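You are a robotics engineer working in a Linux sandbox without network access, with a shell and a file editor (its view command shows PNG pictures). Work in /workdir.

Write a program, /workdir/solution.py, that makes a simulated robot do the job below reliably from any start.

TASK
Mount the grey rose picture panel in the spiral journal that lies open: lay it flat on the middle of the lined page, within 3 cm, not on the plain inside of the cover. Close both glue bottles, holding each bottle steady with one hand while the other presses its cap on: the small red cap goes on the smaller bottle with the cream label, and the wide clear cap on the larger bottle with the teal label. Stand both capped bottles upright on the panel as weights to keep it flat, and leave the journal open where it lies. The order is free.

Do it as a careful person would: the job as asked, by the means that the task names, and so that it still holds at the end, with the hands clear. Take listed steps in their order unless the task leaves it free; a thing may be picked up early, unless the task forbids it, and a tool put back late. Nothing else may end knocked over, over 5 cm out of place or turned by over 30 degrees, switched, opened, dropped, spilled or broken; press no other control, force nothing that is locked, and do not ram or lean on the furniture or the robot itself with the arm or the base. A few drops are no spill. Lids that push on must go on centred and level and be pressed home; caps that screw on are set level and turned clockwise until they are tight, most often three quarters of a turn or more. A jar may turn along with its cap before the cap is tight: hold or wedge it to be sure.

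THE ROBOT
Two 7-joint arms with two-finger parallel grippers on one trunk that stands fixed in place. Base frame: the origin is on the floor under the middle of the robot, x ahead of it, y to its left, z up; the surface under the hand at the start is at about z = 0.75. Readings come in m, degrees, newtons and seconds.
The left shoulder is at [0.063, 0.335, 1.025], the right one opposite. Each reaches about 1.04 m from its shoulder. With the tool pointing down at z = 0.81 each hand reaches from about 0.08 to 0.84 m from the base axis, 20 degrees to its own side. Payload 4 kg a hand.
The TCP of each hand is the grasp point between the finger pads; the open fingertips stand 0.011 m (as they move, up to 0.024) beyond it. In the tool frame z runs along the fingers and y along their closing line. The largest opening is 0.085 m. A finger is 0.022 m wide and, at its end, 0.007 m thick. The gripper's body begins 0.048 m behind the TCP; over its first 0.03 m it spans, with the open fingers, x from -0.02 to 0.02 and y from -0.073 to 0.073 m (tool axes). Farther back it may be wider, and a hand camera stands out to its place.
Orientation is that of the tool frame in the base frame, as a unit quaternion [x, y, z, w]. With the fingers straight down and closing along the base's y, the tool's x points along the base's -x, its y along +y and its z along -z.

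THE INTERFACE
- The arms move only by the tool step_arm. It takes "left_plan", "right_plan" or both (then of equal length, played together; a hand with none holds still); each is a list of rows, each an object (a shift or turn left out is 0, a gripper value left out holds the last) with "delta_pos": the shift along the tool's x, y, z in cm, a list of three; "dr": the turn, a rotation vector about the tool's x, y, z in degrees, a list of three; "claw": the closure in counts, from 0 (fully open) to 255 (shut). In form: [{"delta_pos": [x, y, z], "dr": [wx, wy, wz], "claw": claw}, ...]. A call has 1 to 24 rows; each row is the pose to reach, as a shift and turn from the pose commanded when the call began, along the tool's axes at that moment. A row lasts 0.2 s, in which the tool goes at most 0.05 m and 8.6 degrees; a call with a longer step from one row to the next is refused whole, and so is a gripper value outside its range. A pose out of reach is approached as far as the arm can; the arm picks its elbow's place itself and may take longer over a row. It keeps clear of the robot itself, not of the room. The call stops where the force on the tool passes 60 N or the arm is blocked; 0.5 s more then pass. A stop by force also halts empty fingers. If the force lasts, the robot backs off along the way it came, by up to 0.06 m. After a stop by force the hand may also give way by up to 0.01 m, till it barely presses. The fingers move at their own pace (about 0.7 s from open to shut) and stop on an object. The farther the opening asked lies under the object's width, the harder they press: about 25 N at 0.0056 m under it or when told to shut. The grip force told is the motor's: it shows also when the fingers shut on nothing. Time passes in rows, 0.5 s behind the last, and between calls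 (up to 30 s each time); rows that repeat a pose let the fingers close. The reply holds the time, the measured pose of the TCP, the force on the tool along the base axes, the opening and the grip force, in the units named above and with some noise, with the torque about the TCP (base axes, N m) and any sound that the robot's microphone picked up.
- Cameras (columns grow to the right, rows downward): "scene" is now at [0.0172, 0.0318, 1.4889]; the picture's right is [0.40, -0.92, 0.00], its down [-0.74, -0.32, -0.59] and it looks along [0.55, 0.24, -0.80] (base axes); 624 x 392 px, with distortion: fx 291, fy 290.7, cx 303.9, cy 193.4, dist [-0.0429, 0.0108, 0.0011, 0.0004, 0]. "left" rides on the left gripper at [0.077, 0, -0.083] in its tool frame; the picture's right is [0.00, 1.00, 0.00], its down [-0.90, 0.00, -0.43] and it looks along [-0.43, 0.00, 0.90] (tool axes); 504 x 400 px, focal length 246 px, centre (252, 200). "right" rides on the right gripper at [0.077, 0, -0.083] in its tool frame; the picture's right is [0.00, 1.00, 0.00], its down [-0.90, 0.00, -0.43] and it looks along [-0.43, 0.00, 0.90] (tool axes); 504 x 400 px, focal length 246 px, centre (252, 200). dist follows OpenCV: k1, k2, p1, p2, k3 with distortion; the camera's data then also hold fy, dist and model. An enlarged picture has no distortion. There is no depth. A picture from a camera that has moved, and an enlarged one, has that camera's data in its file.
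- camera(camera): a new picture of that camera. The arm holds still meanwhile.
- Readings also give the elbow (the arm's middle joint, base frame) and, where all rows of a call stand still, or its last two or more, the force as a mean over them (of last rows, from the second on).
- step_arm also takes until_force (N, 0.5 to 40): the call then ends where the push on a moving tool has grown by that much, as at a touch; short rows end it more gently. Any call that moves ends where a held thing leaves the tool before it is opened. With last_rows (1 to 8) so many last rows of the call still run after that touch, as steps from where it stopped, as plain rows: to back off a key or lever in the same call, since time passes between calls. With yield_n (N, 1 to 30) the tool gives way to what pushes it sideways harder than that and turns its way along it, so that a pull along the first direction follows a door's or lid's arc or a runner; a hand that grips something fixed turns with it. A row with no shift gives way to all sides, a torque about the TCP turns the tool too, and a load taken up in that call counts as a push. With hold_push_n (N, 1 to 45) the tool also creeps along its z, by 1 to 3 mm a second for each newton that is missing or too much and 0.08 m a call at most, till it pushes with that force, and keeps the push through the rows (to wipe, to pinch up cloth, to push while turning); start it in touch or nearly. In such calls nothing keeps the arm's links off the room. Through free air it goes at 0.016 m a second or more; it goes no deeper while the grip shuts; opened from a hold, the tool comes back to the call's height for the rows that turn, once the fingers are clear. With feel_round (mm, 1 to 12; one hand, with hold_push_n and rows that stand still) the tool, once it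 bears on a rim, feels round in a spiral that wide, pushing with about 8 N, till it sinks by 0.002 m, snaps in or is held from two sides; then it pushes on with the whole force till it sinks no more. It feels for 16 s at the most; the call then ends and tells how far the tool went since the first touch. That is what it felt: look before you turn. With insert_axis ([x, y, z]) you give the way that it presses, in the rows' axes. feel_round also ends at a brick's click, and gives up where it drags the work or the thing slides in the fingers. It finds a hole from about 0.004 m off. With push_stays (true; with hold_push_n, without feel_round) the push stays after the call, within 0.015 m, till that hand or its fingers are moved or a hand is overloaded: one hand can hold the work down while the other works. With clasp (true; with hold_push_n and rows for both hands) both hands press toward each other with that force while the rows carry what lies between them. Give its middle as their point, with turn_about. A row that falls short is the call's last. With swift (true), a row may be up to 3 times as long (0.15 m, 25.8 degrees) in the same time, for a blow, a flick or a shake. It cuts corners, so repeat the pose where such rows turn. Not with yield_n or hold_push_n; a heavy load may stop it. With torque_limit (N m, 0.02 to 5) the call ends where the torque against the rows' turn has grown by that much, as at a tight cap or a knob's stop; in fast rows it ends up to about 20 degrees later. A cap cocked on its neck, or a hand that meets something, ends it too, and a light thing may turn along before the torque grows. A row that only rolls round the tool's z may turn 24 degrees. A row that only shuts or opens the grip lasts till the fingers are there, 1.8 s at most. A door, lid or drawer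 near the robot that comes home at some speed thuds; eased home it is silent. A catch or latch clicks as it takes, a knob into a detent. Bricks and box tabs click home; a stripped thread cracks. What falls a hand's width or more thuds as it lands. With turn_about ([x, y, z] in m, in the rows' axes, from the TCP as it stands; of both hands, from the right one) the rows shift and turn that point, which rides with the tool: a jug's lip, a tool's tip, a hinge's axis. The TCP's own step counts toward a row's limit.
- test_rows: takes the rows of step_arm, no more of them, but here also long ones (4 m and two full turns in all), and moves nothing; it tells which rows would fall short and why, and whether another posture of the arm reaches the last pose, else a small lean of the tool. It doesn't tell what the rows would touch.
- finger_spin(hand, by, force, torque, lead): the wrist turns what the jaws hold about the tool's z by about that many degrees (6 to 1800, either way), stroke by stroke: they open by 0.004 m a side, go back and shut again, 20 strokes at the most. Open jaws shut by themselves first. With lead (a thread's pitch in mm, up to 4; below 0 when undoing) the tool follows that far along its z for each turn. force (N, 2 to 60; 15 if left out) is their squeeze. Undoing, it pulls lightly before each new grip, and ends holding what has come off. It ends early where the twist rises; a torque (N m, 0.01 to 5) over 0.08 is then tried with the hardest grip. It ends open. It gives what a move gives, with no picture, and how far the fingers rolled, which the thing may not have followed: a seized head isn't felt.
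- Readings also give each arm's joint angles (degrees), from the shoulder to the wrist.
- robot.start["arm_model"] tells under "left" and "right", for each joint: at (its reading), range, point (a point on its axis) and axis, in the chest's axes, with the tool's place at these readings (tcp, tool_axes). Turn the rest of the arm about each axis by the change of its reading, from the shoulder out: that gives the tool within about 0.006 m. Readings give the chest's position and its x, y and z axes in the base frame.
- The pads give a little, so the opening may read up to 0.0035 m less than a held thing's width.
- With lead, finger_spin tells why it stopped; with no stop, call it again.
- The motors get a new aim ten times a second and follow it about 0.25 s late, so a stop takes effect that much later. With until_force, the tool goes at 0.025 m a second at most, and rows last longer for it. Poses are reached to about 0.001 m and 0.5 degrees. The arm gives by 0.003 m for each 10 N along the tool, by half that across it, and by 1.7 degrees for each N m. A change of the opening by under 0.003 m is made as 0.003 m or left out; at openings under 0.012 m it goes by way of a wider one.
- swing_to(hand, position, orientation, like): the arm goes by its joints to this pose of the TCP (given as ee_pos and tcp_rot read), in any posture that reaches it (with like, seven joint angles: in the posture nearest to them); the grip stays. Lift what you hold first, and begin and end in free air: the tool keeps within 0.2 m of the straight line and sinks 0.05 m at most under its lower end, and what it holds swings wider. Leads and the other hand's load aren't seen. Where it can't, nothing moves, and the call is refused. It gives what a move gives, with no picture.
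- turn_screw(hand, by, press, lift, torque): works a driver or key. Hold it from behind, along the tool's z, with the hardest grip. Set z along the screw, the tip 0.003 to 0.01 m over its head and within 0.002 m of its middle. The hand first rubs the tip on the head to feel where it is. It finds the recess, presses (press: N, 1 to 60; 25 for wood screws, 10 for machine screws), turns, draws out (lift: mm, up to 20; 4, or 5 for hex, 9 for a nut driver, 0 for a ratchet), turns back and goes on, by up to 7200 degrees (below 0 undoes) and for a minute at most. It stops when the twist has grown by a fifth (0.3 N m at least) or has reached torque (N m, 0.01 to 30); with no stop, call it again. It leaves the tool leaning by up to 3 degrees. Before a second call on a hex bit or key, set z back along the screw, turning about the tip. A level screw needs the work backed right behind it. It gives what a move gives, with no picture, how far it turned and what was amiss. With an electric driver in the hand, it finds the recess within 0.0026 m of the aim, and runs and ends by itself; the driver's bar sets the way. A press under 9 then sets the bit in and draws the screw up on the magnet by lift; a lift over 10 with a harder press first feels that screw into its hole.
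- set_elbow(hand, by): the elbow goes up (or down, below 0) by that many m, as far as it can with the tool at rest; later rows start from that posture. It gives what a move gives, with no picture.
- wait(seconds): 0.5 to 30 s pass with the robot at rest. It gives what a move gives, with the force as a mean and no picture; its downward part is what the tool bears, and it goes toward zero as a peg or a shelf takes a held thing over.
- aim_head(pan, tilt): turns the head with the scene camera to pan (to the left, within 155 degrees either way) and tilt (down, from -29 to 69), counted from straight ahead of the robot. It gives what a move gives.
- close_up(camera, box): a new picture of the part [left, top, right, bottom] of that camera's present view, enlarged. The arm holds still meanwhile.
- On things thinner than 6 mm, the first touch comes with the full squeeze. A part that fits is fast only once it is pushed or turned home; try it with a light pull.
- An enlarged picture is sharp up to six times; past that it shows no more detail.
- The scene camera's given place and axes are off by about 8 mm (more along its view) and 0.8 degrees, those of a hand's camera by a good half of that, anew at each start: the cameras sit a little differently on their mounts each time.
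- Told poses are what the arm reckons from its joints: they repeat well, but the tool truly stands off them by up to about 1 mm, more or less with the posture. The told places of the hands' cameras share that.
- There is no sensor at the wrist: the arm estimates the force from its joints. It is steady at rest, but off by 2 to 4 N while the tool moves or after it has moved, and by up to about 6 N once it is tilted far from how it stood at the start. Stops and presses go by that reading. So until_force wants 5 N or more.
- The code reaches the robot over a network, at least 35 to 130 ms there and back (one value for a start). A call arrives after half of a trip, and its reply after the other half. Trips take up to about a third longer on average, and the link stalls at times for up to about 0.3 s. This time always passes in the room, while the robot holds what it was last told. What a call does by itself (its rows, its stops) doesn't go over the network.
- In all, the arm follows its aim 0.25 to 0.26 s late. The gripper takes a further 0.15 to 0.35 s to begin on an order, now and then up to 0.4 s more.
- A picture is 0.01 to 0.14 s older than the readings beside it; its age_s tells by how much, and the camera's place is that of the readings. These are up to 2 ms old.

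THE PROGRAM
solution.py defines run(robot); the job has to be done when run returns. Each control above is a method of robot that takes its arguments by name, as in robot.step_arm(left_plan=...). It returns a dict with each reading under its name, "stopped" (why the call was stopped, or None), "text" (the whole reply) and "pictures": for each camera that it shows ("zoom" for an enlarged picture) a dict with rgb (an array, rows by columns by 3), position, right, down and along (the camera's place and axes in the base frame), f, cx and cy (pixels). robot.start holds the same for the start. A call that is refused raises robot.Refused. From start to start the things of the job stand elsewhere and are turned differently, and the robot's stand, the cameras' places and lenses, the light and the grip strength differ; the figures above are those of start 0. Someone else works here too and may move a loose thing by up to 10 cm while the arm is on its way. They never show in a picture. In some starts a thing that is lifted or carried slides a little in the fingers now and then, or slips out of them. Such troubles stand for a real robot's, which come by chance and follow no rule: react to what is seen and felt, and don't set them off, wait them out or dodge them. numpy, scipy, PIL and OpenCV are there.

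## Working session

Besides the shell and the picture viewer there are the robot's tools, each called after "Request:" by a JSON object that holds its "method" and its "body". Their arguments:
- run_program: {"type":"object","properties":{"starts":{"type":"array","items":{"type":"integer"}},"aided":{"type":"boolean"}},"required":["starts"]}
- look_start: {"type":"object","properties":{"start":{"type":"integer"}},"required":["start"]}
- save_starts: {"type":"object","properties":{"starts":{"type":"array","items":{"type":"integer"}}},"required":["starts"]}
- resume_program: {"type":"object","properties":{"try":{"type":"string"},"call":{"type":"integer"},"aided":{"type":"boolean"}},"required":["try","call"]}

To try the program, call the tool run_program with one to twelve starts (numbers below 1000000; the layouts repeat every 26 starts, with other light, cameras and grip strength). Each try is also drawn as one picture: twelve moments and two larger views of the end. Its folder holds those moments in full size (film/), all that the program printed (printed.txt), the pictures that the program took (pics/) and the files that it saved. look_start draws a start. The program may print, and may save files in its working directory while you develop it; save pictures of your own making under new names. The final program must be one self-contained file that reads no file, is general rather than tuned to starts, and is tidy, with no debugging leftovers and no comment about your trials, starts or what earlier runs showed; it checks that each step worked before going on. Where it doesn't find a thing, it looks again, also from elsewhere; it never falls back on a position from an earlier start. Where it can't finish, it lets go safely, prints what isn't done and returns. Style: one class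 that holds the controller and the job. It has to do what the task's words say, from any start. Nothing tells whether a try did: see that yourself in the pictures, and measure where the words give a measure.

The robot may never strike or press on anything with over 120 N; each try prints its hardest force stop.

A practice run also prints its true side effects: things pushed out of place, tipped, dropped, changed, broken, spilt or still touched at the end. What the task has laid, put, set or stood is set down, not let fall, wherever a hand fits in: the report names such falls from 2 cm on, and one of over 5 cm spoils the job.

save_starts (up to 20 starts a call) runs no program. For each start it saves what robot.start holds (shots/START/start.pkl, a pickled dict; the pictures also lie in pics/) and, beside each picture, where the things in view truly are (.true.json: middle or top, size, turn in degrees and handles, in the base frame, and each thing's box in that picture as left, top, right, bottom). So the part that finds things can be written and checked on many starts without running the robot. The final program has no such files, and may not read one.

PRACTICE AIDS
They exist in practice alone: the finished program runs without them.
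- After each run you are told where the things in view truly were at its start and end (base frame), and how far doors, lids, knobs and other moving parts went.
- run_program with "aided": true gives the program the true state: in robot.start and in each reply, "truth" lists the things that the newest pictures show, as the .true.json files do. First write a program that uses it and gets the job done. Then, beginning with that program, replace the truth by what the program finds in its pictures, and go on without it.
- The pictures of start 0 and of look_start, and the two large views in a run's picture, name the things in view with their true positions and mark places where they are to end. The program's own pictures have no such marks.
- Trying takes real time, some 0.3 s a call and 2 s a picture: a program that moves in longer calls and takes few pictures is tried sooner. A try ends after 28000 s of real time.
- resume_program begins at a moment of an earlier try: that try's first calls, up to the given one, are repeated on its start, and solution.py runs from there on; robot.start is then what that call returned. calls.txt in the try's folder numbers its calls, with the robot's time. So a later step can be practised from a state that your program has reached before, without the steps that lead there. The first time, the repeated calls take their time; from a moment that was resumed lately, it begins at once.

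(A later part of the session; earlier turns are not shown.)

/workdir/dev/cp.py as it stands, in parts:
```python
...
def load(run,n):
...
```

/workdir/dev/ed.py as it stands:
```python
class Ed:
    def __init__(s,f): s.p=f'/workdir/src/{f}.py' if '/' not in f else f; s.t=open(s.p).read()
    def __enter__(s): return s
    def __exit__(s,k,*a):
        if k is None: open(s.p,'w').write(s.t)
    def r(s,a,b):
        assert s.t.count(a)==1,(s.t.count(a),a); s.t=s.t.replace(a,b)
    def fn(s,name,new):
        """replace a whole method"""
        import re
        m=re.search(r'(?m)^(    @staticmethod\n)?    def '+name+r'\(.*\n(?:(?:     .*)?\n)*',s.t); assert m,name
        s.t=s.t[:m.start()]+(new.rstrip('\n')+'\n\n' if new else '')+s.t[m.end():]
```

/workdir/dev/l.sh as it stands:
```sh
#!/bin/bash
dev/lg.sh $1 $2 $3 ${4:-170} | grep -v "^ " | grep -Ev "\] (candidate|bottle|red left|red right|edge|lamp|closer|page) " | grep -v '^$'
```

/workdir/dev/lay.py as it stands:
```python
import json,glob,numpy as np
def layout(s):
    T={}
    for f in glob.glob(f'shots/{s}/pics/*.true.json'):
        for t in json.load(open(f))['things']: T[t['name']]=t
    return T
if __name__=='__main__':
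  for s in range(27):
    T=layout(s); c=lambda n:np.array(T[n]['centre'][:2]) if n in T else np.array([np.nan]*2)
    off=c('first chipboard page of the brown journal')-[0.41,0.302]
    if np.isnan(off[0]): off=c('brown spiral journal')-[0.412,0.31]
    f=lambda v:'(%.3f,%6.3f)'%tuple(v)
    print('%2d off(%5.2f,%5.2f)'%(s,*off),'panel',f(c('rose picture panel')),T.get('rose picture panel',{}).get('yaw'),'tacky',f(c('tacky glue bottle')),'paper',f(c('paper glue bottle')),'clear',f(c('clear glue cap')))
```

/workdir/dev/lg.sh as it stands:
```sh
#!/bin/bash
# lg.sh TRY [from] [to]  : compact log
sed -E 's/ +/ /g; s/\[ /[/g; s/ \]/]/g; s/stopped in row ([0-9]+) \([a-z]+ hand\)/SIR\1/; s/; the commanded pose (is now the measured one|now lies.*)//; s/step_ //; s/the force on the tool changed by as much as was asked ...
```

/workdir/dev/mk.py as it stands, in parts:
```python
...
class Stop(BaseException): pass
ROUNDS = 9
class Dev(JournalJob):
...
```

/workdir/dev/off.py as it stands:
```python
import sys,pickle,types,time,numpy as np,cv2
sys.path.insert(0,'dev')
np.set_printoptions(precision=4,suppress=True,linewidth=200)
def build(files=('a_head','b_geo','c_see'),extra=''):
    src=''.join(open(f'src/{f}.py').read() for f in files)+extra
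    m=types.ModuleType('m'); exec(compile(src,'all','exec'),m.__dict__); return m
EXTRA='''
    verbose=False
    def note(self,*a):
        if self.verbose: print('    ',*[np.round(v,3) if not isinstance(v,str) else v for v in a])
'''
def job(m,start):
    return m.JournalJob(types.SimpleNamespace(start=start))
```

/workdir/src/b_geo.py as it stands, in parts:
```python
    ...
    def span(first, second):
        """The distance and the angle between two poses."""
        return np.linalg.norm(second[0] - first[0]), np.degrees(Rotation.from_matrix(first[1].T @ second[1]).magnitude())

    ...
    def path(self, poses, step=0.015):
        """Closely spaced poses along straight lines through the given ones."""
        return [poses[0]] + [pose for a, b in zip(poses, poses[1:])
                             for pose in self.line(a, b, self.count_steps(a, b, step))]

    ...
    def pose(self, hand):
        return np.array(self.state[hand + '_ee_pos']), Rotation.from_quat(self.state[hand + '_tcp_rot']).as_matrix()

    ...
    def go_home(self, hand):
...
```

```bash
cd /workdir && dev/l.sh 027_start60 0 200 140 | grep -v "way right" | cut -c1-140
```

```text
[15 t26] right [0.459 -0.4 1.079] q [13 13 30 87 -7 82 17] F [-0.5, 0.9, 1.1] gap 0.066 
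[17 t30] right [0.366 0.021 0.947] q [85 35 58 92 -31 70 -109] F [-3.7, -2.8, 0.9] gap 0.0664 
[18 t30] right [0.37 0.02 0.938] q [84 36 58 93 -32 69 -109] F [-0.7, -0.3, 0.6] gap 0.0664 
[19 t30] panel [0.37 0.002 0.751] 0.827 1.0
[21 t32] right [0.371 0.023 0.781] q [77 49 47 102 -46 50 -98] F [-1.0, -1.0, 1.4] gap 0.0664 
[22 t34] right [0.371 0.023 0.768] q [77 50 46 103 -48 48 -98] F [-1.0, -1.3, 3.7] gap 0.0664 SIR6: touch
[23 t35] right [0.371 0.023 0.768] q [76 50 45 103 -48 48 -98] F [-1.7, -2.2, 8.5] gap 0.0664 
[24 t37] right [0.409 0.024 0.769] q [72 52 45 97 -46 51 -97] F [-1.3, -1.5, 8.1] gap 0.0632 
[25 t39] right [0.408 -0.002 0.77] q [70 50 43 101 -45 47 -87] F [-0.4, 1.0, 2.3] gap 0.0644 SIR5: the held thing left the tool
[26 t44] right [0.396 -0.157 0.768] q [46 38 27 121 -36 29 -31] F [-1.4, 3.0, 7.4] gap 0.0668 
[27 t45] right [0.393 -0.19 0.768] q [40 37 24 123 -33 27 -20] F [0.0, 2.6, 6.6] gap 0.0664 
[28 t46] right [0.392 -0.192 0.785] q [42 34 26 123 -30 30 -22] F [-1.0, 0.9, 0.9] gap 0.0657 
[29 t48] right [0.391 -0.192 0.936] q [53 17 38 112 -12 55 -39] F [0.0, 0.2, 0.6] gap 0.0657 
[30 t48] panel [0.396 -0.169 0.751] 0.765 1.0
[30 t48] turned [0.396 -0.17 0.751] 30.255
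[30 t48] overhang [-13.571 235.933 0.] 30.255
[32 t50] right [0.387 -0.152 0.938] q [64 19 46 110 -16 57 -71] F [-0.1, 0.7, 1.9] gap 0.0657 
[33 t50] panel [0.397 -0.172 0.751] 0.73 1.0
[35 t52] right [0.386 -0.154 0.781] q [50 36 30 122 -35 31 -53] F [-0.7, -0.3, 2.1] gap 0.0657 
[36 t53] right [0.386 -0.153 0.769] q [48 38 28 122 -37 29 -52] F [-1.7, -0.2, 2.6] gap 0.066 SIR5: touch
[37 t54] right [0.386 -0.153 0.768] q [48 38 28 122 -37 29 -52] F [-2.5, -0.6, 8.3] gap 0.0664 
[38 t56] right [0.4 -0.153 0.768] q [47 39 28 119 -36 31 -52] F [-3.4, 0.0, 9.1] gap 0.0664 
[39 t60] right [0.406 -0.308 0.768] q [24 37 29 126 -41 27 -42] F [-1.8, 3.3, 6.4] gap 0.0664 
[40 t63] right [0.41 -0.387 0.768] q [13 38 31 125 -42 28 -39] F [-0.7, 3.3, 6.5] gap 0.0664 
[41 t64] right [0.41 -0.387 0.786] q [16 35 34 124 -38 32 -42] F [-0.9, -3.1, 1.7] gap 0.0657 
[42 t66] right [0.41 -0.386 0.936] q [30 18 50 114 -16 56 -62] F [0.2, -0.2, 0.6] gap 0.0657 
[43 t66] panel [0.426 -0.378 0.751] 0.754 1.0
[43 t66] overhang [14.63 29.223 0.] 7.937
[45 t67] right [0.422 -0.357 0.939] q [33 18 48 112 -16 57 -60] F [-2.2, -0.9, 0.8] gap 0.0657 
[46 t67] panel [0.426 -0.376 0.751] 0.768 1.0
[48 t69] right [0.421 -0.357 0.781] q [19 36 33 123 -38 32 -40] F [-3.3, -0.9, 1.6] gap 0.0657 
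[49 t71] right [0.421 -0.357 0.769] q [18 38 31 123 -40 29 -39] F [-1.8, -1.7, 2.0] gap 0.066 SIR6: touch
[50 t72] right [0.422 -0.357 0.768] q [17 38 30 123 -40 29 -39] F [-3.3, -1.2, 8.7] gap 0.0664 
[51 t73] right [0.411 -0.357 0.768] q [16 37 29 126 -41 26 -37] F [2.1, 0.3, 7.6] gap 0.0668 
[52 t74] right [0.408 -0.384 0.768] q [13 38 31 125 -42 28 -39] F [-1.1, 2.8, 11.0] gap 0.0668 
[53 t76] right [0.406 -0.386 0.784] q [15 36 34 124 -39 32 -42] F [0.0, 0.2, 0.0] gap 0.0657 
[54 t77] right [0.406 -0.386 0.935] q [30 18 50 114 -17 56 -62] F [-1.4, -0.9, 1.1] gap 0.0657 
[55 t77] panel [0.411 -0.402 0.751] 0.8 1.0
[55 t77] overhang [1.762 3.228 0.] 1.756
[55 t77] edge
[57 t78] right [0.411 -0.382 0.937] q [30 18 50 113 -16 57 -61] F [-1.5, -0.1, 0.1] gap 0.0657 
[58 t78] panel [0.413 -0.402 0.751] 0.751 1.0
[60 t80] right [0.412 -0.384 0.781] q [15 36 33 124 -38 30 -41] F [-0.8, -0.7, 2.9] gap 0.0657 
[61 t82] right [0.412 -0.384 0.769] q [13 37 30 124 -41 28 -40] F [-0.6, -1.1, 4.8] gap 0.066 SIR6: touch
[62 t83] right [0.412 -0.384 0.768] q [13 37 30 124 -41 28 -40] F [-1.4, -0.7, 8.6] gap 0.066 
[63 t88] right [0.411 -0.226 0.768] q [40 38 33 123 -42 29 -64] F [-1.0, -4.4, 7.2] gap 0.0664 
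[64 t92] right [0.41 -0.07 0.768] q [60 44 36 109 -40 40 -88] F [-1.2, -5.3, 10.2] gap 0.0664 
[65 t95] right [0.41 0.026 0.767] q [68 50 38 96 -39 47 -102] F [0.2, -4.8, 5.3] gap 0.0664 
[66 t96] right [0.409 0.024 0.767] q [68 50 38 97 -40 47 -102] F [-1.0, 1.3, 7.0] gap 0.0664 
[67 t98] right [0.409 0.02 0.785] q [68 48 39 97 -38 49 -103] F [-1.9, -2.4, 0.1] gap 0.0657 
[68 t99] right [0.41 0.02 0.935] q [72 36 46 88 -27 68 -112] F [-0.5, -1.6, 1.2] gap 0.0657 
[69 t99] panel [0.414 -0.041 0.751] 0.74 0.992
[71 t100] right [0.41 0.02 0.949] q [73 35 46 86 -26 70 -112] F [-0.4, 0.7, 0.8] gap 0.0657 
[72 t102] right [0.41 -0.02 0.949] q [71 31 47 92 -24 67 -102] F [-1.6, 1.0, 0.5] gap 0.0657 
[73 t102] right [0.41 -0.021 0.938] q [71 32 46 93 -25 66 -102] F [-1.2, -1.1, 1.4] gap 0.0657 
[74 t102] panel [0.414 -0.039 0.751] 0.74 1.0
[76 t104] right [0.412 -0.021 0.78] q [64 46 36 102 -36 45 -92] F [-1.3, -1.7, 0.8] gap 0.0657 
[77 t106] right [0.411 -0.02 0.769] q [64 47 35 102 -37 43 -92] F [-1.0, -0.7, 3.6] gap 0.0657 SIR5: touch
[78 t107] right [0.411 -0.02 0.768] q [64 47 35 103 -38 43 -92] F [-0.8, -1.4, 8.4] gap 0.066 
[79 t108] right [0.409 0.005 0.768] q [66 48 35 99 -37 45 -95] F [-1.2, -5.5, 7.9] gap 0.0664 
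[80 t113] right [0.422 -0.146 0.768] q [56 45 44 115 -50 41 -112] F [-3.1, 3.1, 10.6] gap 0.0668 
[81 t115] right [0.426 -0.189 0.768] q [52 45 47 118 -52 41 -116] F [-3.0, 1.3, 11.1] gap 0.0664 
[82 t116] right [0.426 -0.192 0.785] q [54 43 49 118 -49 42 -119] F [-1.1, -0.4, -0.3] gap 0.0657 
[83 t118] right [0.426 -0.191 0.934] q [66 28 65 108 -29 62 -135] F [-1.2, -0.2, 0.6] gap 0.0657 
[84 t118] panel [0.414 -0.175 0.751] 0.757 1.0
[84 t118] turned [0.414 -0.174 0.751] -25.744
[84 t118] overhang [4.435 232.379 0.] -25.744
[96 t118] ^^^^^^^^^^^^^^^^^^^^^^^^^^^^^^^^^^^^^^^^^^^^^^^^^^^^^^^^^^^^^^^^^^^^^^^^^^^^^^^^^^^^^^^^^^^^^^^^^^^^^^^^^^^^^^^^^^^^^^^^^^^^^^^^^^
<run_path>.Trouble: no clear way for the right hand
[96 t118] == checkpoint trouble
```

```bash
cd /workdir && cat > /tmp/e2.py <<'EOF'
import sys; sys.path.insert(0,'dev')
from ed import Ed
with Ed('d_job') as e:
    e.r('''            if self.pose(hand)[1][2, 2] > -0.5:
                self.go_home(hand)
''','''            if self.span(self.pose(hand), way[0])[1] > 60:
                self.go_home(hand)
''')
EOF
python3 /tmp/e2.py; cat > /tmp/mv.py <<'EOF'
import glob,pickle,zlib,re,numpy as np
N={'panel': 'rose picture panel', 'tacky bottle': 'tacky glue bottle', 'paper bottle': 'paper glue bottle', 'clear cap': 'clear glue cap', 'red cap': 'red nozzle cap'}
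for r in sorted(glob.glob('runs/02[2-6]_start*')):
    log=open(r+'/log.txt').read()
    first={n:min([int(m) for m in re.findall(r'\[(\d+) t\d+\] grip '+n,log)] or [999]) for n in N}
    first['panel']=min([int(m) for m in re.findall(r'\[(\d+) t\d+\].*touch|\[(\d+) t\d+\].*as was asked',log) for m in m if m] or [999])
    hist={}
    for f in sorted(glob.glob(r+'/cp_*')):
        n=int(f.split('cp_')[1][:3])
        if 'survey' in f and n>30: continue
        T=pickle.loads(zlib.decompress(open(f,'rb').read()))['truth']
        for k,t in T.items():
            s=[a for a,b in N.items() if b==k]
            if s and n>=first[s[0]]: continue
            hist.setdefault(k,[]).append((n,np.array(t.get('centre',[0,0,0]))))
    for k,h in hist.items():
        if 'rose' in k and 'panel' not in k: continue
        d=[(b[0],np.round(b[1]-a[1],3)) for a,b in zip(h,h[1:]) if np.linalg.norm(b[1]-a[1])>0.008]
        if d: print(r,k,d[:3])
print('done')
EOF
python3 /tmp/mv.py | cut -c1-200 | head -30; python3 - <<'EOF'
import pickle,glob
d=pickle.load(open(sorted(glob.glob('/workdir/shots/*/start.pkl'))[0],'rb'))
m=d['arm_model']['right']; print([j['range'] for j in (m['joints'] if 'joints' in m else m)])
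EOF
```

```text
doneTraceback (most recent call last):
  File "<stdin>", line 3, in <module>
TypeError: string indices must be integers, not 'str'
```

```bash
cd /workdir && python3 dev/mk.py dev && sed -i 's/^ROUNDS = 9$/ROUNDS = 12/' dev/mk.py && python3 dev/mk.py dev && python3 dev/mock.py 'range(26)' '[None]' 2>&1 | cut -c1-60 | grep -vc " OK "
```

```text
1558 lines
1558 lines
11
```

Request:
{"method": "run_program", "body": {"starts": [52,58,57,43,20,5], "aided": true}}

```text
start 52: the program ran to its end; ended at 396 s after 260 calls; force stops 0; side effects: none; picture: runs/028_start52/film.png
truly, at the start (base frame, m): rose picture panel middle [0.479, -0.063, 0.751], turned -90.0 degrees; first chipboard page of the brown journal middle [0.41, 0.302, 0.765], turned to -0.0 degrees (shut 0.0, open 180.0); paper glue bottle middle [0.842, 0.072, 0.806], turned -89.0 degrees; tacky glue bottle middle [0.653, 0.118, 0.815], turned -111.0 degrees; bone folder middle [0.595, -0.083, 0.752], turned 82.0 degrees; second chipboard page of the brown journal middle [0.411, 0.302, 0.762], turned to -0.0 degrees (shut 0.0, open 180.0); third chipboard page of the brown journal middle [0.411, 0.302, 0.76], turned to -0.0 degrees (shut 0.0, open 180.0); fourth chipboard page of the brown journal middle [0.41, 0.302, 0.758], turned to -0.0 degrees (shut 0.0, open 180.0); fifth chipboard page of the brown journal middle [0.411, 0.302, 0.756], turned to -0.0 degrees (shut 0.0, open 180.0); sixth chipboard page of the brown journal middle [0.411, 0.302, 0.753], turned to -0.0 degrees (shut 0.0, open 180.0); brown spiral journal middle [0.412, 0.31, 0.761], turned -102.0 degrees; pencil middle [0.575, -0.27, 0.754], turned -87.0 degrees; clear glue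 cap middle [0.52, 0.15, 0.767], turned -90.0 degrees; eraser middle [0.7, -0.085, 0.756], turned -70.0 degrees; brown journal cover middle [0.442, 0.451, 0.751], turned to 180.0 degrees (shut 0.0, open 180.0); ivory paper rosebud middle [0.706, 0.324, 0.757], turned -12.0 degrees
truly, at the end (base frame, m): rose picture panel middle [0.407, 0.31, 0.766], turned -102.0 degrees; first chipboard page of the brown journal middle [0.41, 0.302, 0.765], turned to -0.0 degrees (shut 0.0, open 180.0); paper glue bottle middle [0.374, 0.3, 0.823], turned -80.0 degrees; tacky glue bottle middle [0.443, 0.324, 0.832], turned -101.0 degrees; clear glue cap middle [0.443, 0.324, 0.887], turned -79.0 degrees; red nozzle cap middle [0.374, 0.3, 0.873], turned -105.0 degrees; brown journal cover middle [0.442, 0.451, 0.751], turned to 180.0 degrees (shut 0.0, open 180.0); second chipboard page of the brown journal middle [0.411, 0.302, 0.762], turned to -0.0 degrees (shut 0.0, open 180.0); fourth chipboard page of the brown journal middle [0.41, 0.302, 0.758], turned to -0.0 degrees (shut 0.0, open 180.0); fifth chipboard page of the brown journal middle [0.411, 0.302, 0.756], turned to -0.0 degrees (shut 0.0, open 180.0); brown spiral journal middle [0.412, 0.31, 0.761], turned -102.0 degrees; pencil middle [0.575, -0.27, 0.754], turned -87.0 degrees; ivory paper rosebud middle [0.706, 0.324, 0.757], turned -12.0 degrees; small pale pink paper rose middle [0.716, 0.299, 0.759], turned 89.0 degrees; small pale pink paper rose middle [0.728, 0.328, 0.759], turned -120.0 degrees; small pale pink paper rose middle [0.747, 0.338, 0.764], turned 119.0 degrees
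truly, parts that move: first chipboard page of the brown journal turns from 0 (shut) to 180 (open) degrees: -0 at the start, -0 to -0 on the way, -0 at the end; second chipboard page of the brown journal turns from 0 (shut) to 180 (open) degrees: -0 at the start, -0 to -0 on the way, -0 at the end; third chipboard page of the brown journal turns from 0 (shut) to 180 (open) degrees: -0 at the start, -0 to -0 on the way, -0 at the end; fourth chipboard page of the brown journal turns from 0 (shut) to 180 (open) degrees: -0 at the start, -0 to -0 on the way, -0 at the end; fifth chipboard page of the brown journal turns from 0 (shut) to 180 (open) degrees: -0 at the start, -0 to -0 on the way, -0 at the end; sixth chipboard page of the brown journal turns from 0 (shut) to 180 (open) degrees: -0 at the start, -0 to -0 on the way, -0 at the end; brown journal cover turns from 0 (shut) to 180 (open) degrees: 180 at the start, 180 to 180 on the way, 180 at the end; lamp shade turns from -35 (shut) to 20 (open) degrees: 0 at the start, 0 to 0 on the way, 0 at the end
The job is done.
calls 260 time 395.9

start 58: the program ran to its end; ended at 803 s after 539 calls; force stops 0; side effects: paper glue tipped; picture: runs/028_start58/film.png
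truly, at the start (base frame, m): rose picture panel middle [0.449, -0.083, 0.751], turned -90.0 degrees; first chipboard page of the brown journal middle [0.41, 0.302, 0.765], turned to -0.0 degrees (shut 0.0, open 180.0); paper glue bottle middle [0.79, -0.012, 0.806], turned 32.0 degrees; tacky glue bottle middle [0.809, 0.139, 0.815], turned 100.0 degrees; pencil middle [0.575, -0.27, 0.754], turned -87.0 degrees; bone folder middle [0.595, -0.083, 0.752], turned 82.0 degrees; second chipboard page of the brown journal middle [0.41, 0.302, 0.762], turned to -0.0 degrees (shut 0.0, open 180.0); third chipboard page of the brown journal middle [0.411, 0.302, 0.76], turned to -0.0 degrees (shut 0.0, open 180.0); fourth chipboard page of the brown journal middle [0.41, 0.302, 0.758], turned to -0.0 degrees (shut 0.0, open 180.0); clear glue cap middle [0.52, 0.15, 0.767], turned -90.0 degrees; fifth chipboard page of the brown journal middle [0.41, 0.302, 0.756], turned to -0.0 degrees (shut 0.0, open 180.0); brown spiral journal middle [0.412, 0.31, 0.761], turned -102.0 degrees; eraser middle [0.7, -0.085, 0.756], turned -70.0 degrees; hot glue gun middle [0.854, -0.166, 0.77], turned 90.0 degrees; brown journal cover middle [0.442, 0.451, 0.751], turned to 180.0 degrees (shut 0.0, open 180.0); glue gun trigger middle [0.849, -0.161, 0.77], slid to -0.0 (shut 0.0, open 0.012)
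truly, at the end (base frame, m): rose picture panel middle [0.409, 0.314, 0.766], turned -102.0 degrees; first chipboard page of the brown journal middle [0.41, 0.302, 0.765], turned to -0.0 degrees (shut 0.0, open 180.0); paper glue bottle middle [0.606, 0.023, 0.767], turned -13.0 degrees; tacky glue bottle middle [0.447, 0.326, 0.832], turned 140.0 degrees; clear glue cap middle [0.447, 0.326, 0.887], turned -66.0 degrees; brown journal cover middle [0.442, 0.451, 0.751], turned to 180.0 degrees (shut 0.0, open 180.0); second chipboard page of the brown journal middle [0.41, 0.302, 0.762], turned to -0.0 degrees (shut 0.0, open 180.0); third chipboard page of the brown journal middle [0.411, 0.302, 0.76], turned to -0.0 degrees (shut 0.0, open 180.0); fourth chipboard page of the brown journal middle [0.41, 0.302, 0.758], turned to -0.0 degrees (shut 0.0, open 180.0); fifth chipboard page of the brown journal middle [0.41, 0.302, 0.756], turned to -0.0 degrees (shut 0.0, open 180.0); brown spiral journal middle [0.412, 0.31, 0.761], turned -102.0 degrees; pencil middle [0.575, -0.27, 0.754], turned -87.0 degrees; ivory paper rosebud middle [0.706, 0.324, 0.757], turned -12.0 degrees; gold stud middle [0.651, 0.221, 0.754], turned -90.0 degrees; small pale pink paper rose middle [0.716, 0.299, 0.759], turned 89.0 degrees; small pale pink paper rose middle [0.728, 0.328, 0.759], turned -120.0 degrees
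truly, parts that move: first chipboard page of the brown journal turns from 0 (shut) to 180 (open) degrees: -0 at the start, -0 to -0 on the way, -0 at the end; second chipboard page of the brown journal turns from 0 (shut) to 180 (open) degrees: -0 at the start, -0 to -0 on the way, -0 at the end; third chipboard page of the brown journal turns from 0 (shut) to 180 (open) degrees: -0 at the start, -0 to -0 on the way, -0 at the end; fourth chipboard page of the brown journal turns from 0 (shut) to 180 (open) degrees: -0 at the start, -0 to -0 on the way, -0 at the end; fifth chipboard page of the brown journal turns from 0 (shut) to 180 (open) degrees: -0 at the start, -0 to -0 on the way, -0 at the end; brown journal cover turns from 0 (shut) to 180 (open) degrees: 180 at the start, 180 to 180 on the way, 180 at the end; glue gun trigger slides from 0 (shut) to 12 (open) mm: -0 at the start, -0 to -0 on the way, -0 at the end; sixth chipboard page of the brown journal turns from 0 (shut) to 180 (open) degrees: -0 at the start, -0 to -0 on the way, -0 at the end
Trouble: the red cap has shifted in the fingers
Trouble: the red cap has shifted in the fingers
Trouble: the paper bottle slipped in the fingers
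Trouble: not all things were found
Trouble: not all things were found
Trouble: not all things were found
Trouble: not all things were found
Trouble: not all things were found
Trouble: not all things were found
Trouble: not all things were found
Not done: cap the paper bottle; stand the paper bottle on the panel
calls 539 time 803.2

start 57: the program ran to its end; ended at 387 s after 264 calls; force stops 0; side effects: none; picture: runs/028_start57/film.png
truly, at the start (base frame, m): rose picture panel middle [0.416, -0.017, 0.751], turned -90.0 degrees; first chipboard page of the brown journal middle [0.46, 0.302, 0.765], turned to -0.0 degrees (shut 0.0, open 180.0); paper glue bottle middle [0.571, -0.055, 0.806], turned -49.0 degrees; tacky glue bottle middle [0.788, 0.086, 0.815], turned 56.0 degrees; second chipboard page of the brown journal middle [0.46, 0.302, 0.762], turned to -0.0 degrees (shut 0.0, open 180.0); third chipboard page of the brown journal middle [0.461, 0.302, 0.76], turned to -0.0 degrees (shut 0.0, open 180.0); fourth chipboard page of the brown journal middle [0.46, 0.302, 0.758], turned to -0.0 degrees (shut 0.0, open 180.0); fifth chipboard page of the brown journal middle [0.46, 0.302, 0.756], turned to -0.0 degrees (shut 0.0, open 180.0); sixth chipboard page of the brown journal middle [0.461, 0.302, 0.753], turned to -0.0 degrees (shut 0.0, open 180.0); brown spiral journal middle [0.462, 0.31, 0.761], turned -102.0 degrees; clear glue cap middle [0.57, 0.15, 0.767], turned -90.0 degrees; brown journal cover middle [0.492, 0.451, 0.751], turned to 180.0 degrees (shut 0.0, open 180.0); ivory paper rosebud middle [0.756, 0.324, 0.757], turned -12.0 degrees; small pale pink paper rose middle [0.766, 0.299, 0.759], turned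 89.0 degrees; pencil middle [0.625, -0.27, 0.754], turned -87.0 degrees; bone folder middle [0.645, -0.083, 0.752], turned 82.0 degrees
truly, at the end (base frame, m): rose picture panel middle [0.461, 0.304, 0.766], turned -102.0 degrees; first chipboard page of the brown journal middle [0.46, 0.302, 0.765], turned to -0.0 degrees (shut 0.0, open 180.0); paper glue bottle middle [0.427, 0.288, 0.823], turned -58.0 degrees; tacky glue bottle middle [0.5, 0.314, 0.832], turned 57.0 degrees; clear glue cap middle [0.5, 0.314, 0.887], turned -74.0 degrees; red nozzle cap middle [0.427, 0.288, 0.873], turned -97.0 degrees; second chipboard page of the brown journal middle [0.46, 0.302, 0.762], turned to -0.0 degrees (shut 0.0, open 180.0); brown journal cover middle [0.492, 0.451, 0.751], turned to 180.0 degrees (shut 0.0, open 180.0); fourth chipboard page of the brown journal middle [0.46, 0.302, 0.758], turned to -0.0 degrees (shut 0.0, open 180.0); brown spiral journal middle [0.462, 0.31, 0.761], turned -102.0 degrees; pencil middle [0.625, -0.27, 0.754], turned -87.0 degrees; ivory paper rosebud middle [0.756, 0.324, 0.757], turned -12.0 degrees
truly, parts that move: first chipboard page of the brown journal turns from 0 (shut) to 180 (open) degrees: -0 at the start, -0 to -0 on the way, -0 at the end; second chipboard page of the brown journal turns from 0 (shut) to 180 (open) degrees: -0 at the start, -0 to -0 on the way, -0 at the end; third chipboard page of the brown journal turns from 0 (shut) to 180 (open) degrees: -0 at the start, -0 to -0 on the way, -0 at the end; fourth chipboard page of the brown journal turns from 0 (shut) to 180 (open) degrees: -0 at the start, -0 to -0 on the way, -0 at the end; fifth chipboard page of the brown journal turns from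 0 (shut) to 180 (open) degrees: -0 at the start, -0 to -0 on the way, -0 at the end; sixth chipboard page of the brown journal turns from 0 (shut) to 180 (open) degrees: -0 at the start, -0 to -0 on the way, -0 at the end; brown journal cover turns from 0 (shut) to 180 (open) degrees: 180 at the start, 180 to 180 on the way, 180 at the end; glue gun switch slides from 0 (shut) to 7 (open) mm: 0 at the start, 0 to 0 on the way, 0 at the end
The job is done.
calls 264 time 386.9

start 43: the program ran to its end; ended at 544 s after 355 calls; force stops 0; side effects: none; picture: runs/028_start43/film.png
truly, at the start (base frame, m): rose picture panel middle [0.418, -0.208, 0.751], turned -90.0 degrees; first chipboard page of the brown journal middle [0.41, 0.252, 0.765], turned to -0.0 degrees (shut 0.0, open 180.0); paper glue bottle middle [0.43, 0.033, 0.806], turned 42.0 degrees; tacky glue bottle middle [0.745, 0.013, 0.815], turned 53.0 degrees; second chipboard page of the brown journal middle [0.411, 0.252, 0.762], turned to -0.0 degrees (shut 0.0, open 180.0); third chipboard page of the brown journal middle [0.411, 0.252, 0.76], turned to -0.0 degrees (shut 0.0, open 180.0); fourth chipboard page of the brown journal middle [0.41, 0.252, 0.758], turned to -0.0 degrees (shut 0.0, open 180.0); fifth chipboard page of the brown journal middle [0.411, 0.252, 0.756], turned to -0.0 degrees (shut 0.0, open 180.0); sixth chipboard page of the brown journal middle [0.411, 0.252, 0.753], turned to -0.0 degrees (shut 0.0, open 180.0); brown spiral journal middle [0.412, 0.26, 0.761], turned -102.0 degrees; clear glue cap middle [0.52, 0.1, 0.767], turned -90.0 degrees; brown journal cover middle [0.442, 0.401, 0.751], turned to 180.0 degrees (shut 0.0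, open 180.0); ivory paper rosebud middle [0.706, 0.274, 0.757], turned -12.0 degrees; small pale pink paper rose middle [0.716, 0.249, 0.759], turned 89.0 degrees; small pale pink paper rose middle [0.728, 0.278, 0.759], turned -120.0 degrees; pale pink paper rosebud middle [0.739, 0.258, 0.758], turned 155.0 degrees
truly, at the end (base frame, m): rose picture panel middle [0.407, 0.235, 0.766], turned -104.0 degrees; first chipboard page of the brown journal middle [0.41, 0.252, 0.765], turned to -0.0 degrees (shut 0.0, open 180.0); paper glue bottle middle [0.366, 0.219, 0.823], turned 36.0 degrees; tacky glue bottle middle [0.449, 0.246, 0.832], turned 43.0 degrees; clear glue cap middle [0.449, 0.246, 0.887], turned -67.0 degrees; red nozzle cap middle [0.366, 0.219, 0.873], turned -93.0 degrees; brown journal cover middle [0.442, 0.401, 0.751], turned to 180.0 degrees (shut 0.0, open 180.0); second chipboard page of the brown journal middle [0.411, 0.252, 0.762], turned to -0.0 degrees (shut 0.0, open 180.0); third chipboard page of the brown journal middle [0.411, 0.252, 0.76], turned to -0.0 degrees (shut 0.0, open 180.0); pencil middle [0.575, -0.32, 0.754], turned -87.0 degrees; fourth chipboard page of the brown journal middle [0.41, 0.252, 0.758], turned to -0.0 degrees (shut 0.0, open 180.0); brown spiral journal middle [0.412, 0.26, 0.761], turned -102.0 degrees; ivory paper rosebud middle [0.706, 0.274, 0.757], turned -12.0 degrees; card sheet middle [0.709, 0.511, 0.752], its own corners [[0.567, 0.618, 0.752], [0.572, 0.398, 0.752], [0.852, 0.404, 0.752], [0.847, 0.624, 0.752]], 100% lying open; small pale pink paper rose middle [0.728, 0.278, 0.759], turned -120.0 degrees; small pale pink paper rose middle [0.716, 0.249, 0.759], turned 89.0 degrees
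truly, parts that move: first chipboard page of the brown journal turns from 0 (shut) to 180 (open) degrees: -0 at the start, -0 to -0 on the way, -0 at the end; second chipboard page of the brown journal turns from 0 (shut) to 180 (open) degrees: -0 at the start, -0 to -0 on the way, -0 at the end; third chipboard page of the brown journal turns from 0 (shut) to 180 (open) degrees: -0 at the start, -0 to -0 on the way, -0 at the end; fourth chipboard page of the brown journal turns from 0 (shut) to 180 (open) degrees: -0 at the start, -0 to -0 on the way, -0 at the end; fifth chipboard page of the brown journal turns from 0 (shut) to 180 (open) degrees: -0 at the start, -0 to -0 on the way, -0 at the end; sixth chipboard page of the brown journal turns from 0 (shut) to 180 (open) degrees: -0 at the start, -0 to -0 on the way, -0 at the end; brown journal cover turns from 0 (shut) to 180 (open) degrees: 180 at the start, 180 to 180 on the way, 180 at the end; lamp shade turns from -35 (shut) to 20 (open) degrees: 0 at the start, 0 to 0 on the way, 0 at the end
Trouble: the paper bottle slipped in the fingers
Trouble: the panel slipped in the fingers
The job is done.
calls 355 time 543.6

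start 20: the program ran to its end; ended at 454 s after 282 calls; force stops 0; side effects: none; picture: runs/028_start20/film.png
truly, at the start (base frame, m): rose picture panel middle [0.477, -0.134, 0.751], turned -90.0 degrees; first chipboard page of the brown journal middle [0.41, 0.252, 0.765], turned to -0.0 degrees (shut 0.0, open 180.0); paper glue bottle middle [0.731, 0.076, 0.806], turned 101.0 degrees; tacky glue bottle middle [0.791, -0.022, 0.815], turned -171.0 degrees; second chipboard page of the brown journal middle [0.411, 0.252, 0.762], turned to -0.0 degrees (shut 0.0, open 180.0); third chipboard page of the brown journal middle [0.411, 0.252, 0.76], turned to -0.0 degrees (shut 0.0, open 180.0); fourth chipboard page of the brown journal middle [0.41, 0.252, 0.758], turned to -0.0 degrees (shut 0.0, open 180.0); fifth chipboard page of the brown journal middle [0.411, 0.252, 0.756], turned to -0.0 degrees (shut 0.0, open 180.0); sixth chipboard page of the brown journal middle [0.411, 0.252, 0.753], turned to -0.0 degrees (shut 0.0, open 180.0); brown spiral journal middle [0.412, 0.26, 0.761], turned -102.0 degrees; brown journal cover middle [0.442, 0.401, 0.751], turned to 180.0 degrees (shut 0.0, open 180.0); clear glue cap middle [0.52, 0.1, 0.767], turned -90.0 degrees; ivory paper rosebud middle [0.706, 0.274, 0.757], turned -12.0 degrees; small pale pink paper rose middle [0.716, 0.249, 0.759], turned 89.0 degrees; bone folder middle [0.595, -0.133, 0.752], turned 82.0 degrees; small pale pink paper rose middle [0.728, 0.278, 0.759], turned -120.0 degrees
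truly, at the end (base frame, m): rose picture panel middle [0.41, 0.258, 0.766], turned -103.0 degrees; first chipboard page of the brown journal middle [0.41, 0.252, 0.765], turned to -0.0 degrees (shut 0.0, open 180.0); paper glue bottle middle [0.381, 0.246, 0.823], turned 111.0 degrees; tacky glue bottle middle [0.454, 0.268, 0.832], turned -159.0 degrees; clear glue cap middle [0.454, 0.268, 0.887], turned -64.0 degrees; red nozzle cap middle [0.381, 0.246, 0.873], turned -100.0 degrees; brown journal cover middle [0.442, 0.401, 0.751], turned to 180.0 degrees (shut 0.0, open 180.0); second chipboard page of the brown journal middle [0.411, 0.252, 0.762], turned to -0.0 degrees (shut 0.0, open 180.0); pencil middle [0.575, -0.32, 0.754], turned -87.0 degrees; third chipboard page of the brown journal middle [0.411, 0.252, 0.76], turned to -0.0 degrees (shut 0.0, open 180.0); fourth chipboard page of the brown journal middle [0.41, 0.252, 0.758], turned to -0.0 degrees (shut 0.0, open 180.0); fifth chipboard page of the brown journal middle [0.411, 0.252, 0.756], turned to -0.0 degrees (shut 0.0, open 180.0); brown spiral journal middle [0.412, 0.26, 0.761], turned -102.0 degrees; ivory paper rosebud middle [0.706, 0.274, 0.757], turned -12.0 degrees; card sheet middle [0.709, 0.511, 0.752], its own corners [[0.567, 0.618, 0.752], [0.572, 0.398, 0.752], [0.852, 0.404, 0.752], [0.847, 0.624, 0.752]], 100% lying open; small pale pink paper rose middle [0.728, 0.278, 0.759], turned -120.0 degrees
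truly, parts that move: first chipboard page of the brown journal turns from 0 (shut) to 180 (open) degrees: -0 at the start, -0 to -0 on the way, -0 at the end; second chipboard page of the brown journal turns from 0 (shut) to 180 (open) degrees: -0 at the start, -0 to -0 on the way, -0 at the end; third chipboard page of the brown journal turns from 0 (shut) to 180 (open) degrees: -0 at the start, -0 to -0 on the way, -0 at the end; fourth chipboard page of the brown journal turns from 0 (shut) to 180 (open) degrees: -0 at the start, -0 to -0 on the way, -0 at the end; fifth chipboard page of the brown journal turns from 0 (shut) to 180 (open) degrees: -0 at the start, -0 to -0 on the way, -0 at the end; sixth chipboard page of the brown journal turns from 0 (shut) to 180 (open) degrees: -0 at the start, -0 to -0 on the way, -0 at the end; brown journal cover turns from 0 (shut) to 180 (open) degrees: 180 at the start, 180 to 180 on the way, 180 at the end; lamp shade turns from -35 (shut) to 20 (open) degrees: 0 at the start, 0 to 0 on the way, 0 at the end
Trouble: the red cap slipped in the fingers
The job is done.
calls 282 time 453.8

start 5: the program ran to its end; ended at 481 s after 312 calls; force stops 0; side effects: none; picture: runs/028_start5/film.png
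truly, at the start (base frame, m): rose picture panel middle [0.416, -0.017, 0.751], turned -90.0 degrees; first chipboard page of the brown journal middle [0.46, 0.302, 0.765], turned to -0.0 degrees (shut 0.0, open 180.0); paper glue bottle middle [0.571, -0.055, 0.806], turned -49.0 degrees; tacky glue bottle middle [0.788, 0.086, 0.815], turned 56.0 degrees; bone folder middle [0.645, -0.083, 0.752], turned 82.0 degrees; pencil middle [0.625, -0.27, 0.754], turned -87.0 degrees; second chipboard page of the brown journal middle [0.461, 0.302, 0.762], turned to -0.0 degrees (shut 0.0, open 180.0); third chipboard page of the brown journal middle [0.461, 0.302, 0.76], turned to -0.0 degrees (shut 0.0, open 180.0); fourth chipboard page of the brown journal middle [0.46, 0.302, 0.758], turned to -0.0 degrees (shut 0.0, open 180.0); fifth chipboard page of the brown journal middle [0.461, 0.302, 0.756], turned to -0.0 degrees (shut 0.0, open 180.0); sixth chipboard page of the brown journal middle [0.461, 0.302, 0.753], turned to -0.0 degrees (shut 0.0, open 180.0); brown spiral journal middle [0.462, 0.31, 0.761], turned -102.0 degrees; eraser middle [0.75, -0.085, 0.756], turned -70.0 degrees; clear glue cap middle [0.57, 0.15, 0.767], turned -90.0 degrees; brown journal cover middle [0.492, 0.451, 0.751], turned to 180.0 degrees (shut 0.0, open 180.0); hot glue gun middle [0.904, -0.166, 0.77], turned 90.0 degrees
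truly, at the end (base frame, m): rose picture panel middle [0.458, 0.306, 0.766], turned -101.0 degrees; first chipboard page of the brown journal middle [0.46, 0.302, 0.765], turned to -0.0 degrees (shut 0.0, open 180.0); paper glue bottle middle [0.428, 0.296, 0.823], turned -24.0 degrees; tacky glue bottle middle [0.497, 0.321, 0.832], turned 62.0 degrees; clear glue cap middle [0.497, 0.321, 0.887], turned -70.0 degrees; red nozzle cap middle [0.428, 0.296, 0.873], turned -100.0 degrees; second chipboard page of the brown journal middle [0.461, 0.302, 0.762], turned to -0.0 degrees (shut 0.0, open 180.0); brown journal cover middle [0.492, 0.451, 0.751], turned to 180.0 degrees (shut 0.0, open 180.0); fourth chipboard page of the brown journal middle [0.46, 0.302, 0.758], turned to -0.0 degrees (shut 0.0, open 180.0); brown spiral journal middle [0.462, 0.31, 0.761], turned -102.0 degrees; pencil middle [0.625, -0.27, 0.754], turned -87.0 degrees; gold stud middle [0.701, 0.221, 0.754], turned -90.0 degrees; ivory paper rosebud middle [0.756, 0.324, 0.757], turned -12.0 degrees
truly, parts that move: first chipboard page of the brown journal turns from 0 (shut) to 180 (open) degrees: -0 at the start, -0 to -0 on the way, -0 at the end; second chipboard page of the brown journal turns from 0 (shut) to 180 (open) degrees: -0 at the start, -0 to -0 on the way, -0 at the end; third chipboard page of the brown journal turns from 0 (shut) to 180 (open) degrees: -0 at the start, -0 to -0 on the way, -0 at the end; fourth chipboard page of the brown journal turns from 0 (shut) to 180 (open) degrees: -0 at the start, -0 to -0 on the way, -0 at the end; fifth chipboard page of the brown journal turns from 0 (shut) to 180 (open) degrees: -0 at the start, -0 to -0 on the way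, -0 at the end; sixth chipboard page of the brown journal turns from 0 (shut) to 180 (open) degrees: -0 at the start, -0 to -0 on the way, -0 at the end; brown journal cover turns from 0 (shut) to 180 (open) degrees: 180 at the start, 180 to 180 on the way, 180 at the end; glue gun switch slides from 0 (shut) to 7 (open) mm: 0 at the start, 0 to 0 on the way, 0 at the end
Trouble: the paper bottle slipped in the fingers
The job is done.
calls 312 time 481.1
```

```bash
cd /workdir && python3 dev/mock.py 'range(2)' '[None]' 2>&1 | tail -4 | cut -c1-200; grep -n "look_again" -A6 dev/mock.py | head -20; for s in 58 43 5; do echo == $s; n=$(grep -E "\] .*right .* H.*" runs/028_start$s/log.txt | awk '{for(i=1;i<NF;i++) if($i=="gap" && $(i+1)<0.029 && $(i+1)>0.004){print $1; exit}}' | tr -d '['); dev/l.sh 028_start$s $((n-3)) $((n+4)) 165 | grep -v "checkpoint\|^<\|\^\^"; done
```

```text
  File "all", line 1212, in bring_to_edge
  File "all", line 1157, in drag_panel
  File "all", line 125, in span
TypeError: 'int' object is not subscriptable
50:    def look_again(s,h,n): return 0
51-    def lay_panel(s):
52-        JJ.lay_panel(s); s.things['panel']=s.raised(s.page,0.001)
53-    def survey(s):
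54-        for h in m.SIDE: s.go_home(h)
55-        o=s.off; s.page=(o+[0.41,0.302,m.PAGE],s.turned(UP,-12)); s.desk=o[:2]+[0.28,-0.38]; s.lamp=o+[0.98,0.165,0.76]
56-        P=s.area(0.004,0.75); r=P-o; x,y=r[...,0],r[...,1]; box=lambda a,b,c,d:(x>a)&(x<b)&(y>c)&(y<d)
== 58
[1 t3] left [0.411 0.206 1.099] q [79 19 83 90 -19 88 26] F [0.5, 0.8, -1.6] gap 0.0851 
[1 t3] right [0.508 -0.19 1.046] q [58 35 73 80 -33 89 47] F [-0.2, 1.3, -0.3] gap 0.0851 
[2 t5] left [0.46 0.4 1.08] q [41 25 79 87 -25 89 37] F [1.4, -1.5, 1.9] gap 0.0851 
[3 t7] right [0.46 -0.4 1.081] q [42 29 85 86 -29 91 42] F [-0.3, 1.3, -0.5] gap 0.0851 
[4 t12] swing left [0.46 0.4 1.08] q [-11 13 -1 85 0 82 10] F [1.6, 1.2, 0.1] gap 0.0851 
== 43
[27 t50] right [0.43 0.031 0.844] q [-18 68 -44 127 59 -35 26] F [0.0, 1.2, -1.5] gap 0.0335 H[0 -1 -14]/0 
[28 t50] way right 2
[29 t54] right [0.652 0.034 0.844] q [-13 70 -44 101 49 -28 17] F [0.6, 0.3, -2.1] gap 0.0335 H[0 0 -14]/0 
[30 t55] right [0.652 0.035 0.836] q [-13 71 -44 101 49 -30 18] F [-1.1, 0.4, 2.2] gap 0.0279 H[-1 -1 -30]/0 SIR5: touch
[30 t55] bottle(foot, bearing)
[31 t57] right [0.64 0.035 0.838] q [-13 70 -43 104 47 -32 19] F [1.5, 0.4, 4.7] gap 0.026 H[-1 -1 -32]/0 
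[32 t58] right [0.64 0.035 0.839] q [-13 70 -43 104 47 -31 19] F [0.9, 0.5, 2.4] gap 0.0245 H[-1 -2 -33]/1 SIR3: touch
[33 t59] right [0.639 0.034 0.838] q [-13 70 -43 104 47 -31 19] F [0.5, 0.6, -0.4] gap 0.0363 
[34 t61] right [0.607 -0.022 0.862] q [-22 65 -44 113 51 -32 18] F [0.7, 0.3, -1.0] gap 0.0363 
== 5
[234 t355] left [0.684 0.157 1.005] q [-19 78 -30 40 -56 99 113] F [0.2, 2.2, 0.3] gap 0.0252 
[235 t359] left [0.46 0.4 1.08] q [-7 13 4 86 -1 82 11] F [0.9, -0.1, -0.6] gap 0.0252 
[236 t362] left [0.46 0.399 1.081] q [-7 13 4 85 -1 82 11] F [0.9, -0.6, -1.3] gap 0.0851 
[237 t364] right [0.669 0.065 0.854] q [-6 70 -34 78 112 -39 -45] F [-1.5, 0.6, 0.5] gap 0.0184 H[0 -1 -48]/0 SIR5: the held thing left the tool
[237 t364] panel(name)
[238 t364] right [0.669 0.065 0.854] q [-6 70 -34 78 112 -39 -45] F [-1.2, 0.6, 0.5] gap 0.0184 H[0 -1 -48]/0 
[239 t366] right [0.669 0.066 0.854] q [-6 70 -34 78 112 -39 -45] F [-2.8, 0.1, -0.4] gap 0.0184 H[0 0 -48]/0 SIR4: touch
[240 t367] right [0.668 0.065 0.854] q [-6 70 -34 78 111 -39 -45] F [-1.3, 0.1, 1.2] gap 0.0304 
[241 t368] right [0.657 0. 0.878] q [-13 65 -32 83 113 -44 -44] F [-1.0, 0.1, 1.6] gap 0.0304 
```

View /workdir/runs/028_start58/film.png

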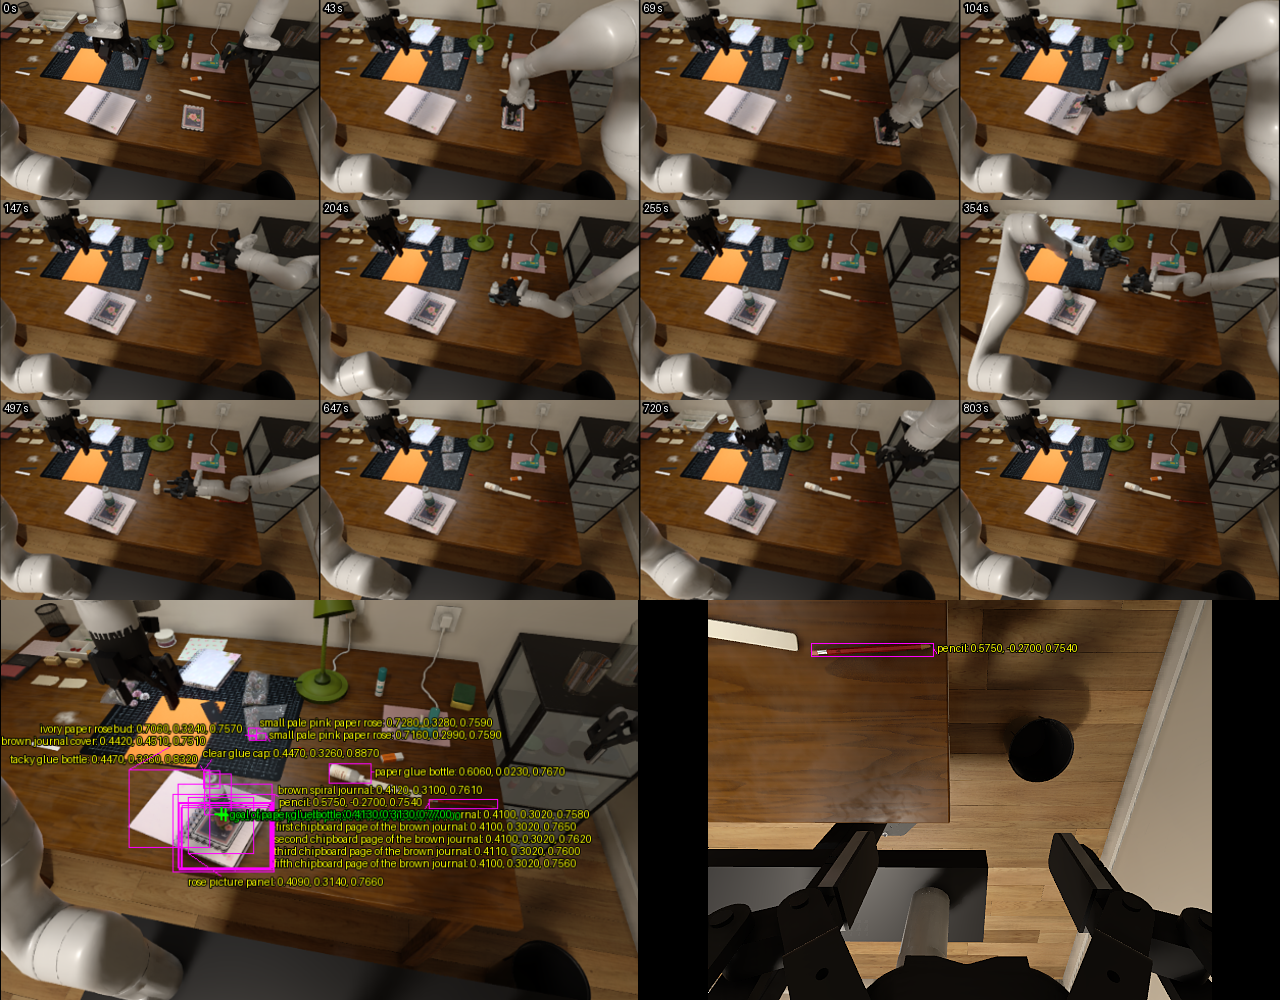

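```bash
cd /workdir && sed -i 's/def look_again(s,h,n): return 0/def look_again(s,h,n): return s.things[n]/' dev/mock.py && python3 dev/mock.py 'range(26)' '[None]' 2>&1 | cut -c1-60 | grep -vc " OK "; n=$(grep -B14 "Trouble: the paper bottle slipped" runs/028_start58/log.txt | grep -o "^\[[0-9]*" | head -1 | tr -d '['); dev/l.sh 028_start58 $((n-9)) $((n+8)) 185 | grep -v "checkpoint\|^<\|\^\^"
```

```text
0
[341 t540] way right 3
[342 t542] right [0.524 0.034 0.964] q [-8 43 -38 126 35 -41 11] F [-0.3, 1.1, 0.7] gap 0.0619 
[343 t543] right [0.525 0.032 0.84] q [-3 62 -29 125 36 -56 24] F [-0.6, 1.8, 0.8] gap 0.0619 
[344 t543] again paper bottle [-0.809 1.559 0.] 0.777
[345 t545] right [0.552 0.083 0.819] q [4 65 -30 116 32 -51 23] F [0.4, 0.7, -0.5] gap 0.0619 
[346 t545] again paper bottle [-0.042 -0.352 0.] 0.706
[347 t546] right [0.57 0.115 0.805] q [7 68 -30 110 31 -50 22] F [0.0, 1.3, -0.6] gap 0.0619 
[348 t548] right [0.57 0.116 0.805] q [7 68 -30 110 31 -49 22] F [0.2, 1.4, -0.4] gap 0.0333 
[348 t548] grip paper bottle 33.3 [-50.944 0.216 21.448]
[348 t548] station [0.619 0.071 0.75] 80
[349 t549] right [0.57 0.116 0.844] q [6 63 -32 111 30 -46 21] F [0.1, 3.0, -2.2] gap 0.0333 H[-1 -2 0]/0 
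[350 t549] way right 2
[351 t552] right [0.618 0.068 0.845] q [-9 69 -38 89 102 -34 -30] F [-1.8, 2.2, 0.7] gap 0.0 H[-4 -20 -41]/33 SIR5: the held thing left the tool
[352 t554] right [0.618 0.068 0.844] q [-9 69 -38 89 102 -34 -30] F [-1.2, 2.4, -0.4] gap 0.0119 
[353 t555] right [0.606 0.003 0.869] q [-16 64 -35 95 105 -39 -32] F [0.1, 3.1, -1.1] gap 0.0119 
[354 t555] way right 2
[355 t557] right [0.607 0.002 1.023] q [-15 45 -34 93 112 -46 -55] F [0.3, 1.0, -1.4] gap 0.0119 
[356 t565] swing right [0.46 -0.4 1.08] q [-12 13 -2 85 0 82 10] F [1.7, 1.8, -1.3] gap 0.0119 
[357 t567] right [0.46 -0.4 1.08] q [-12 13 -2 85 0 82 10] F [1.8, 1.5, -1.2] gap 0.0851 
[358 t570] left [0.251 0.491 1.016] q [-53 13 35 119 -35 90 152] F [-1.7, 1.8, 0.0] gap 0.0851 
[358 t570] right [0.362 0.037 1.017] q [-16 16 -52 124 -68 25 108] F [0.3, 1.6, -0.9] gap 0.0851 
```

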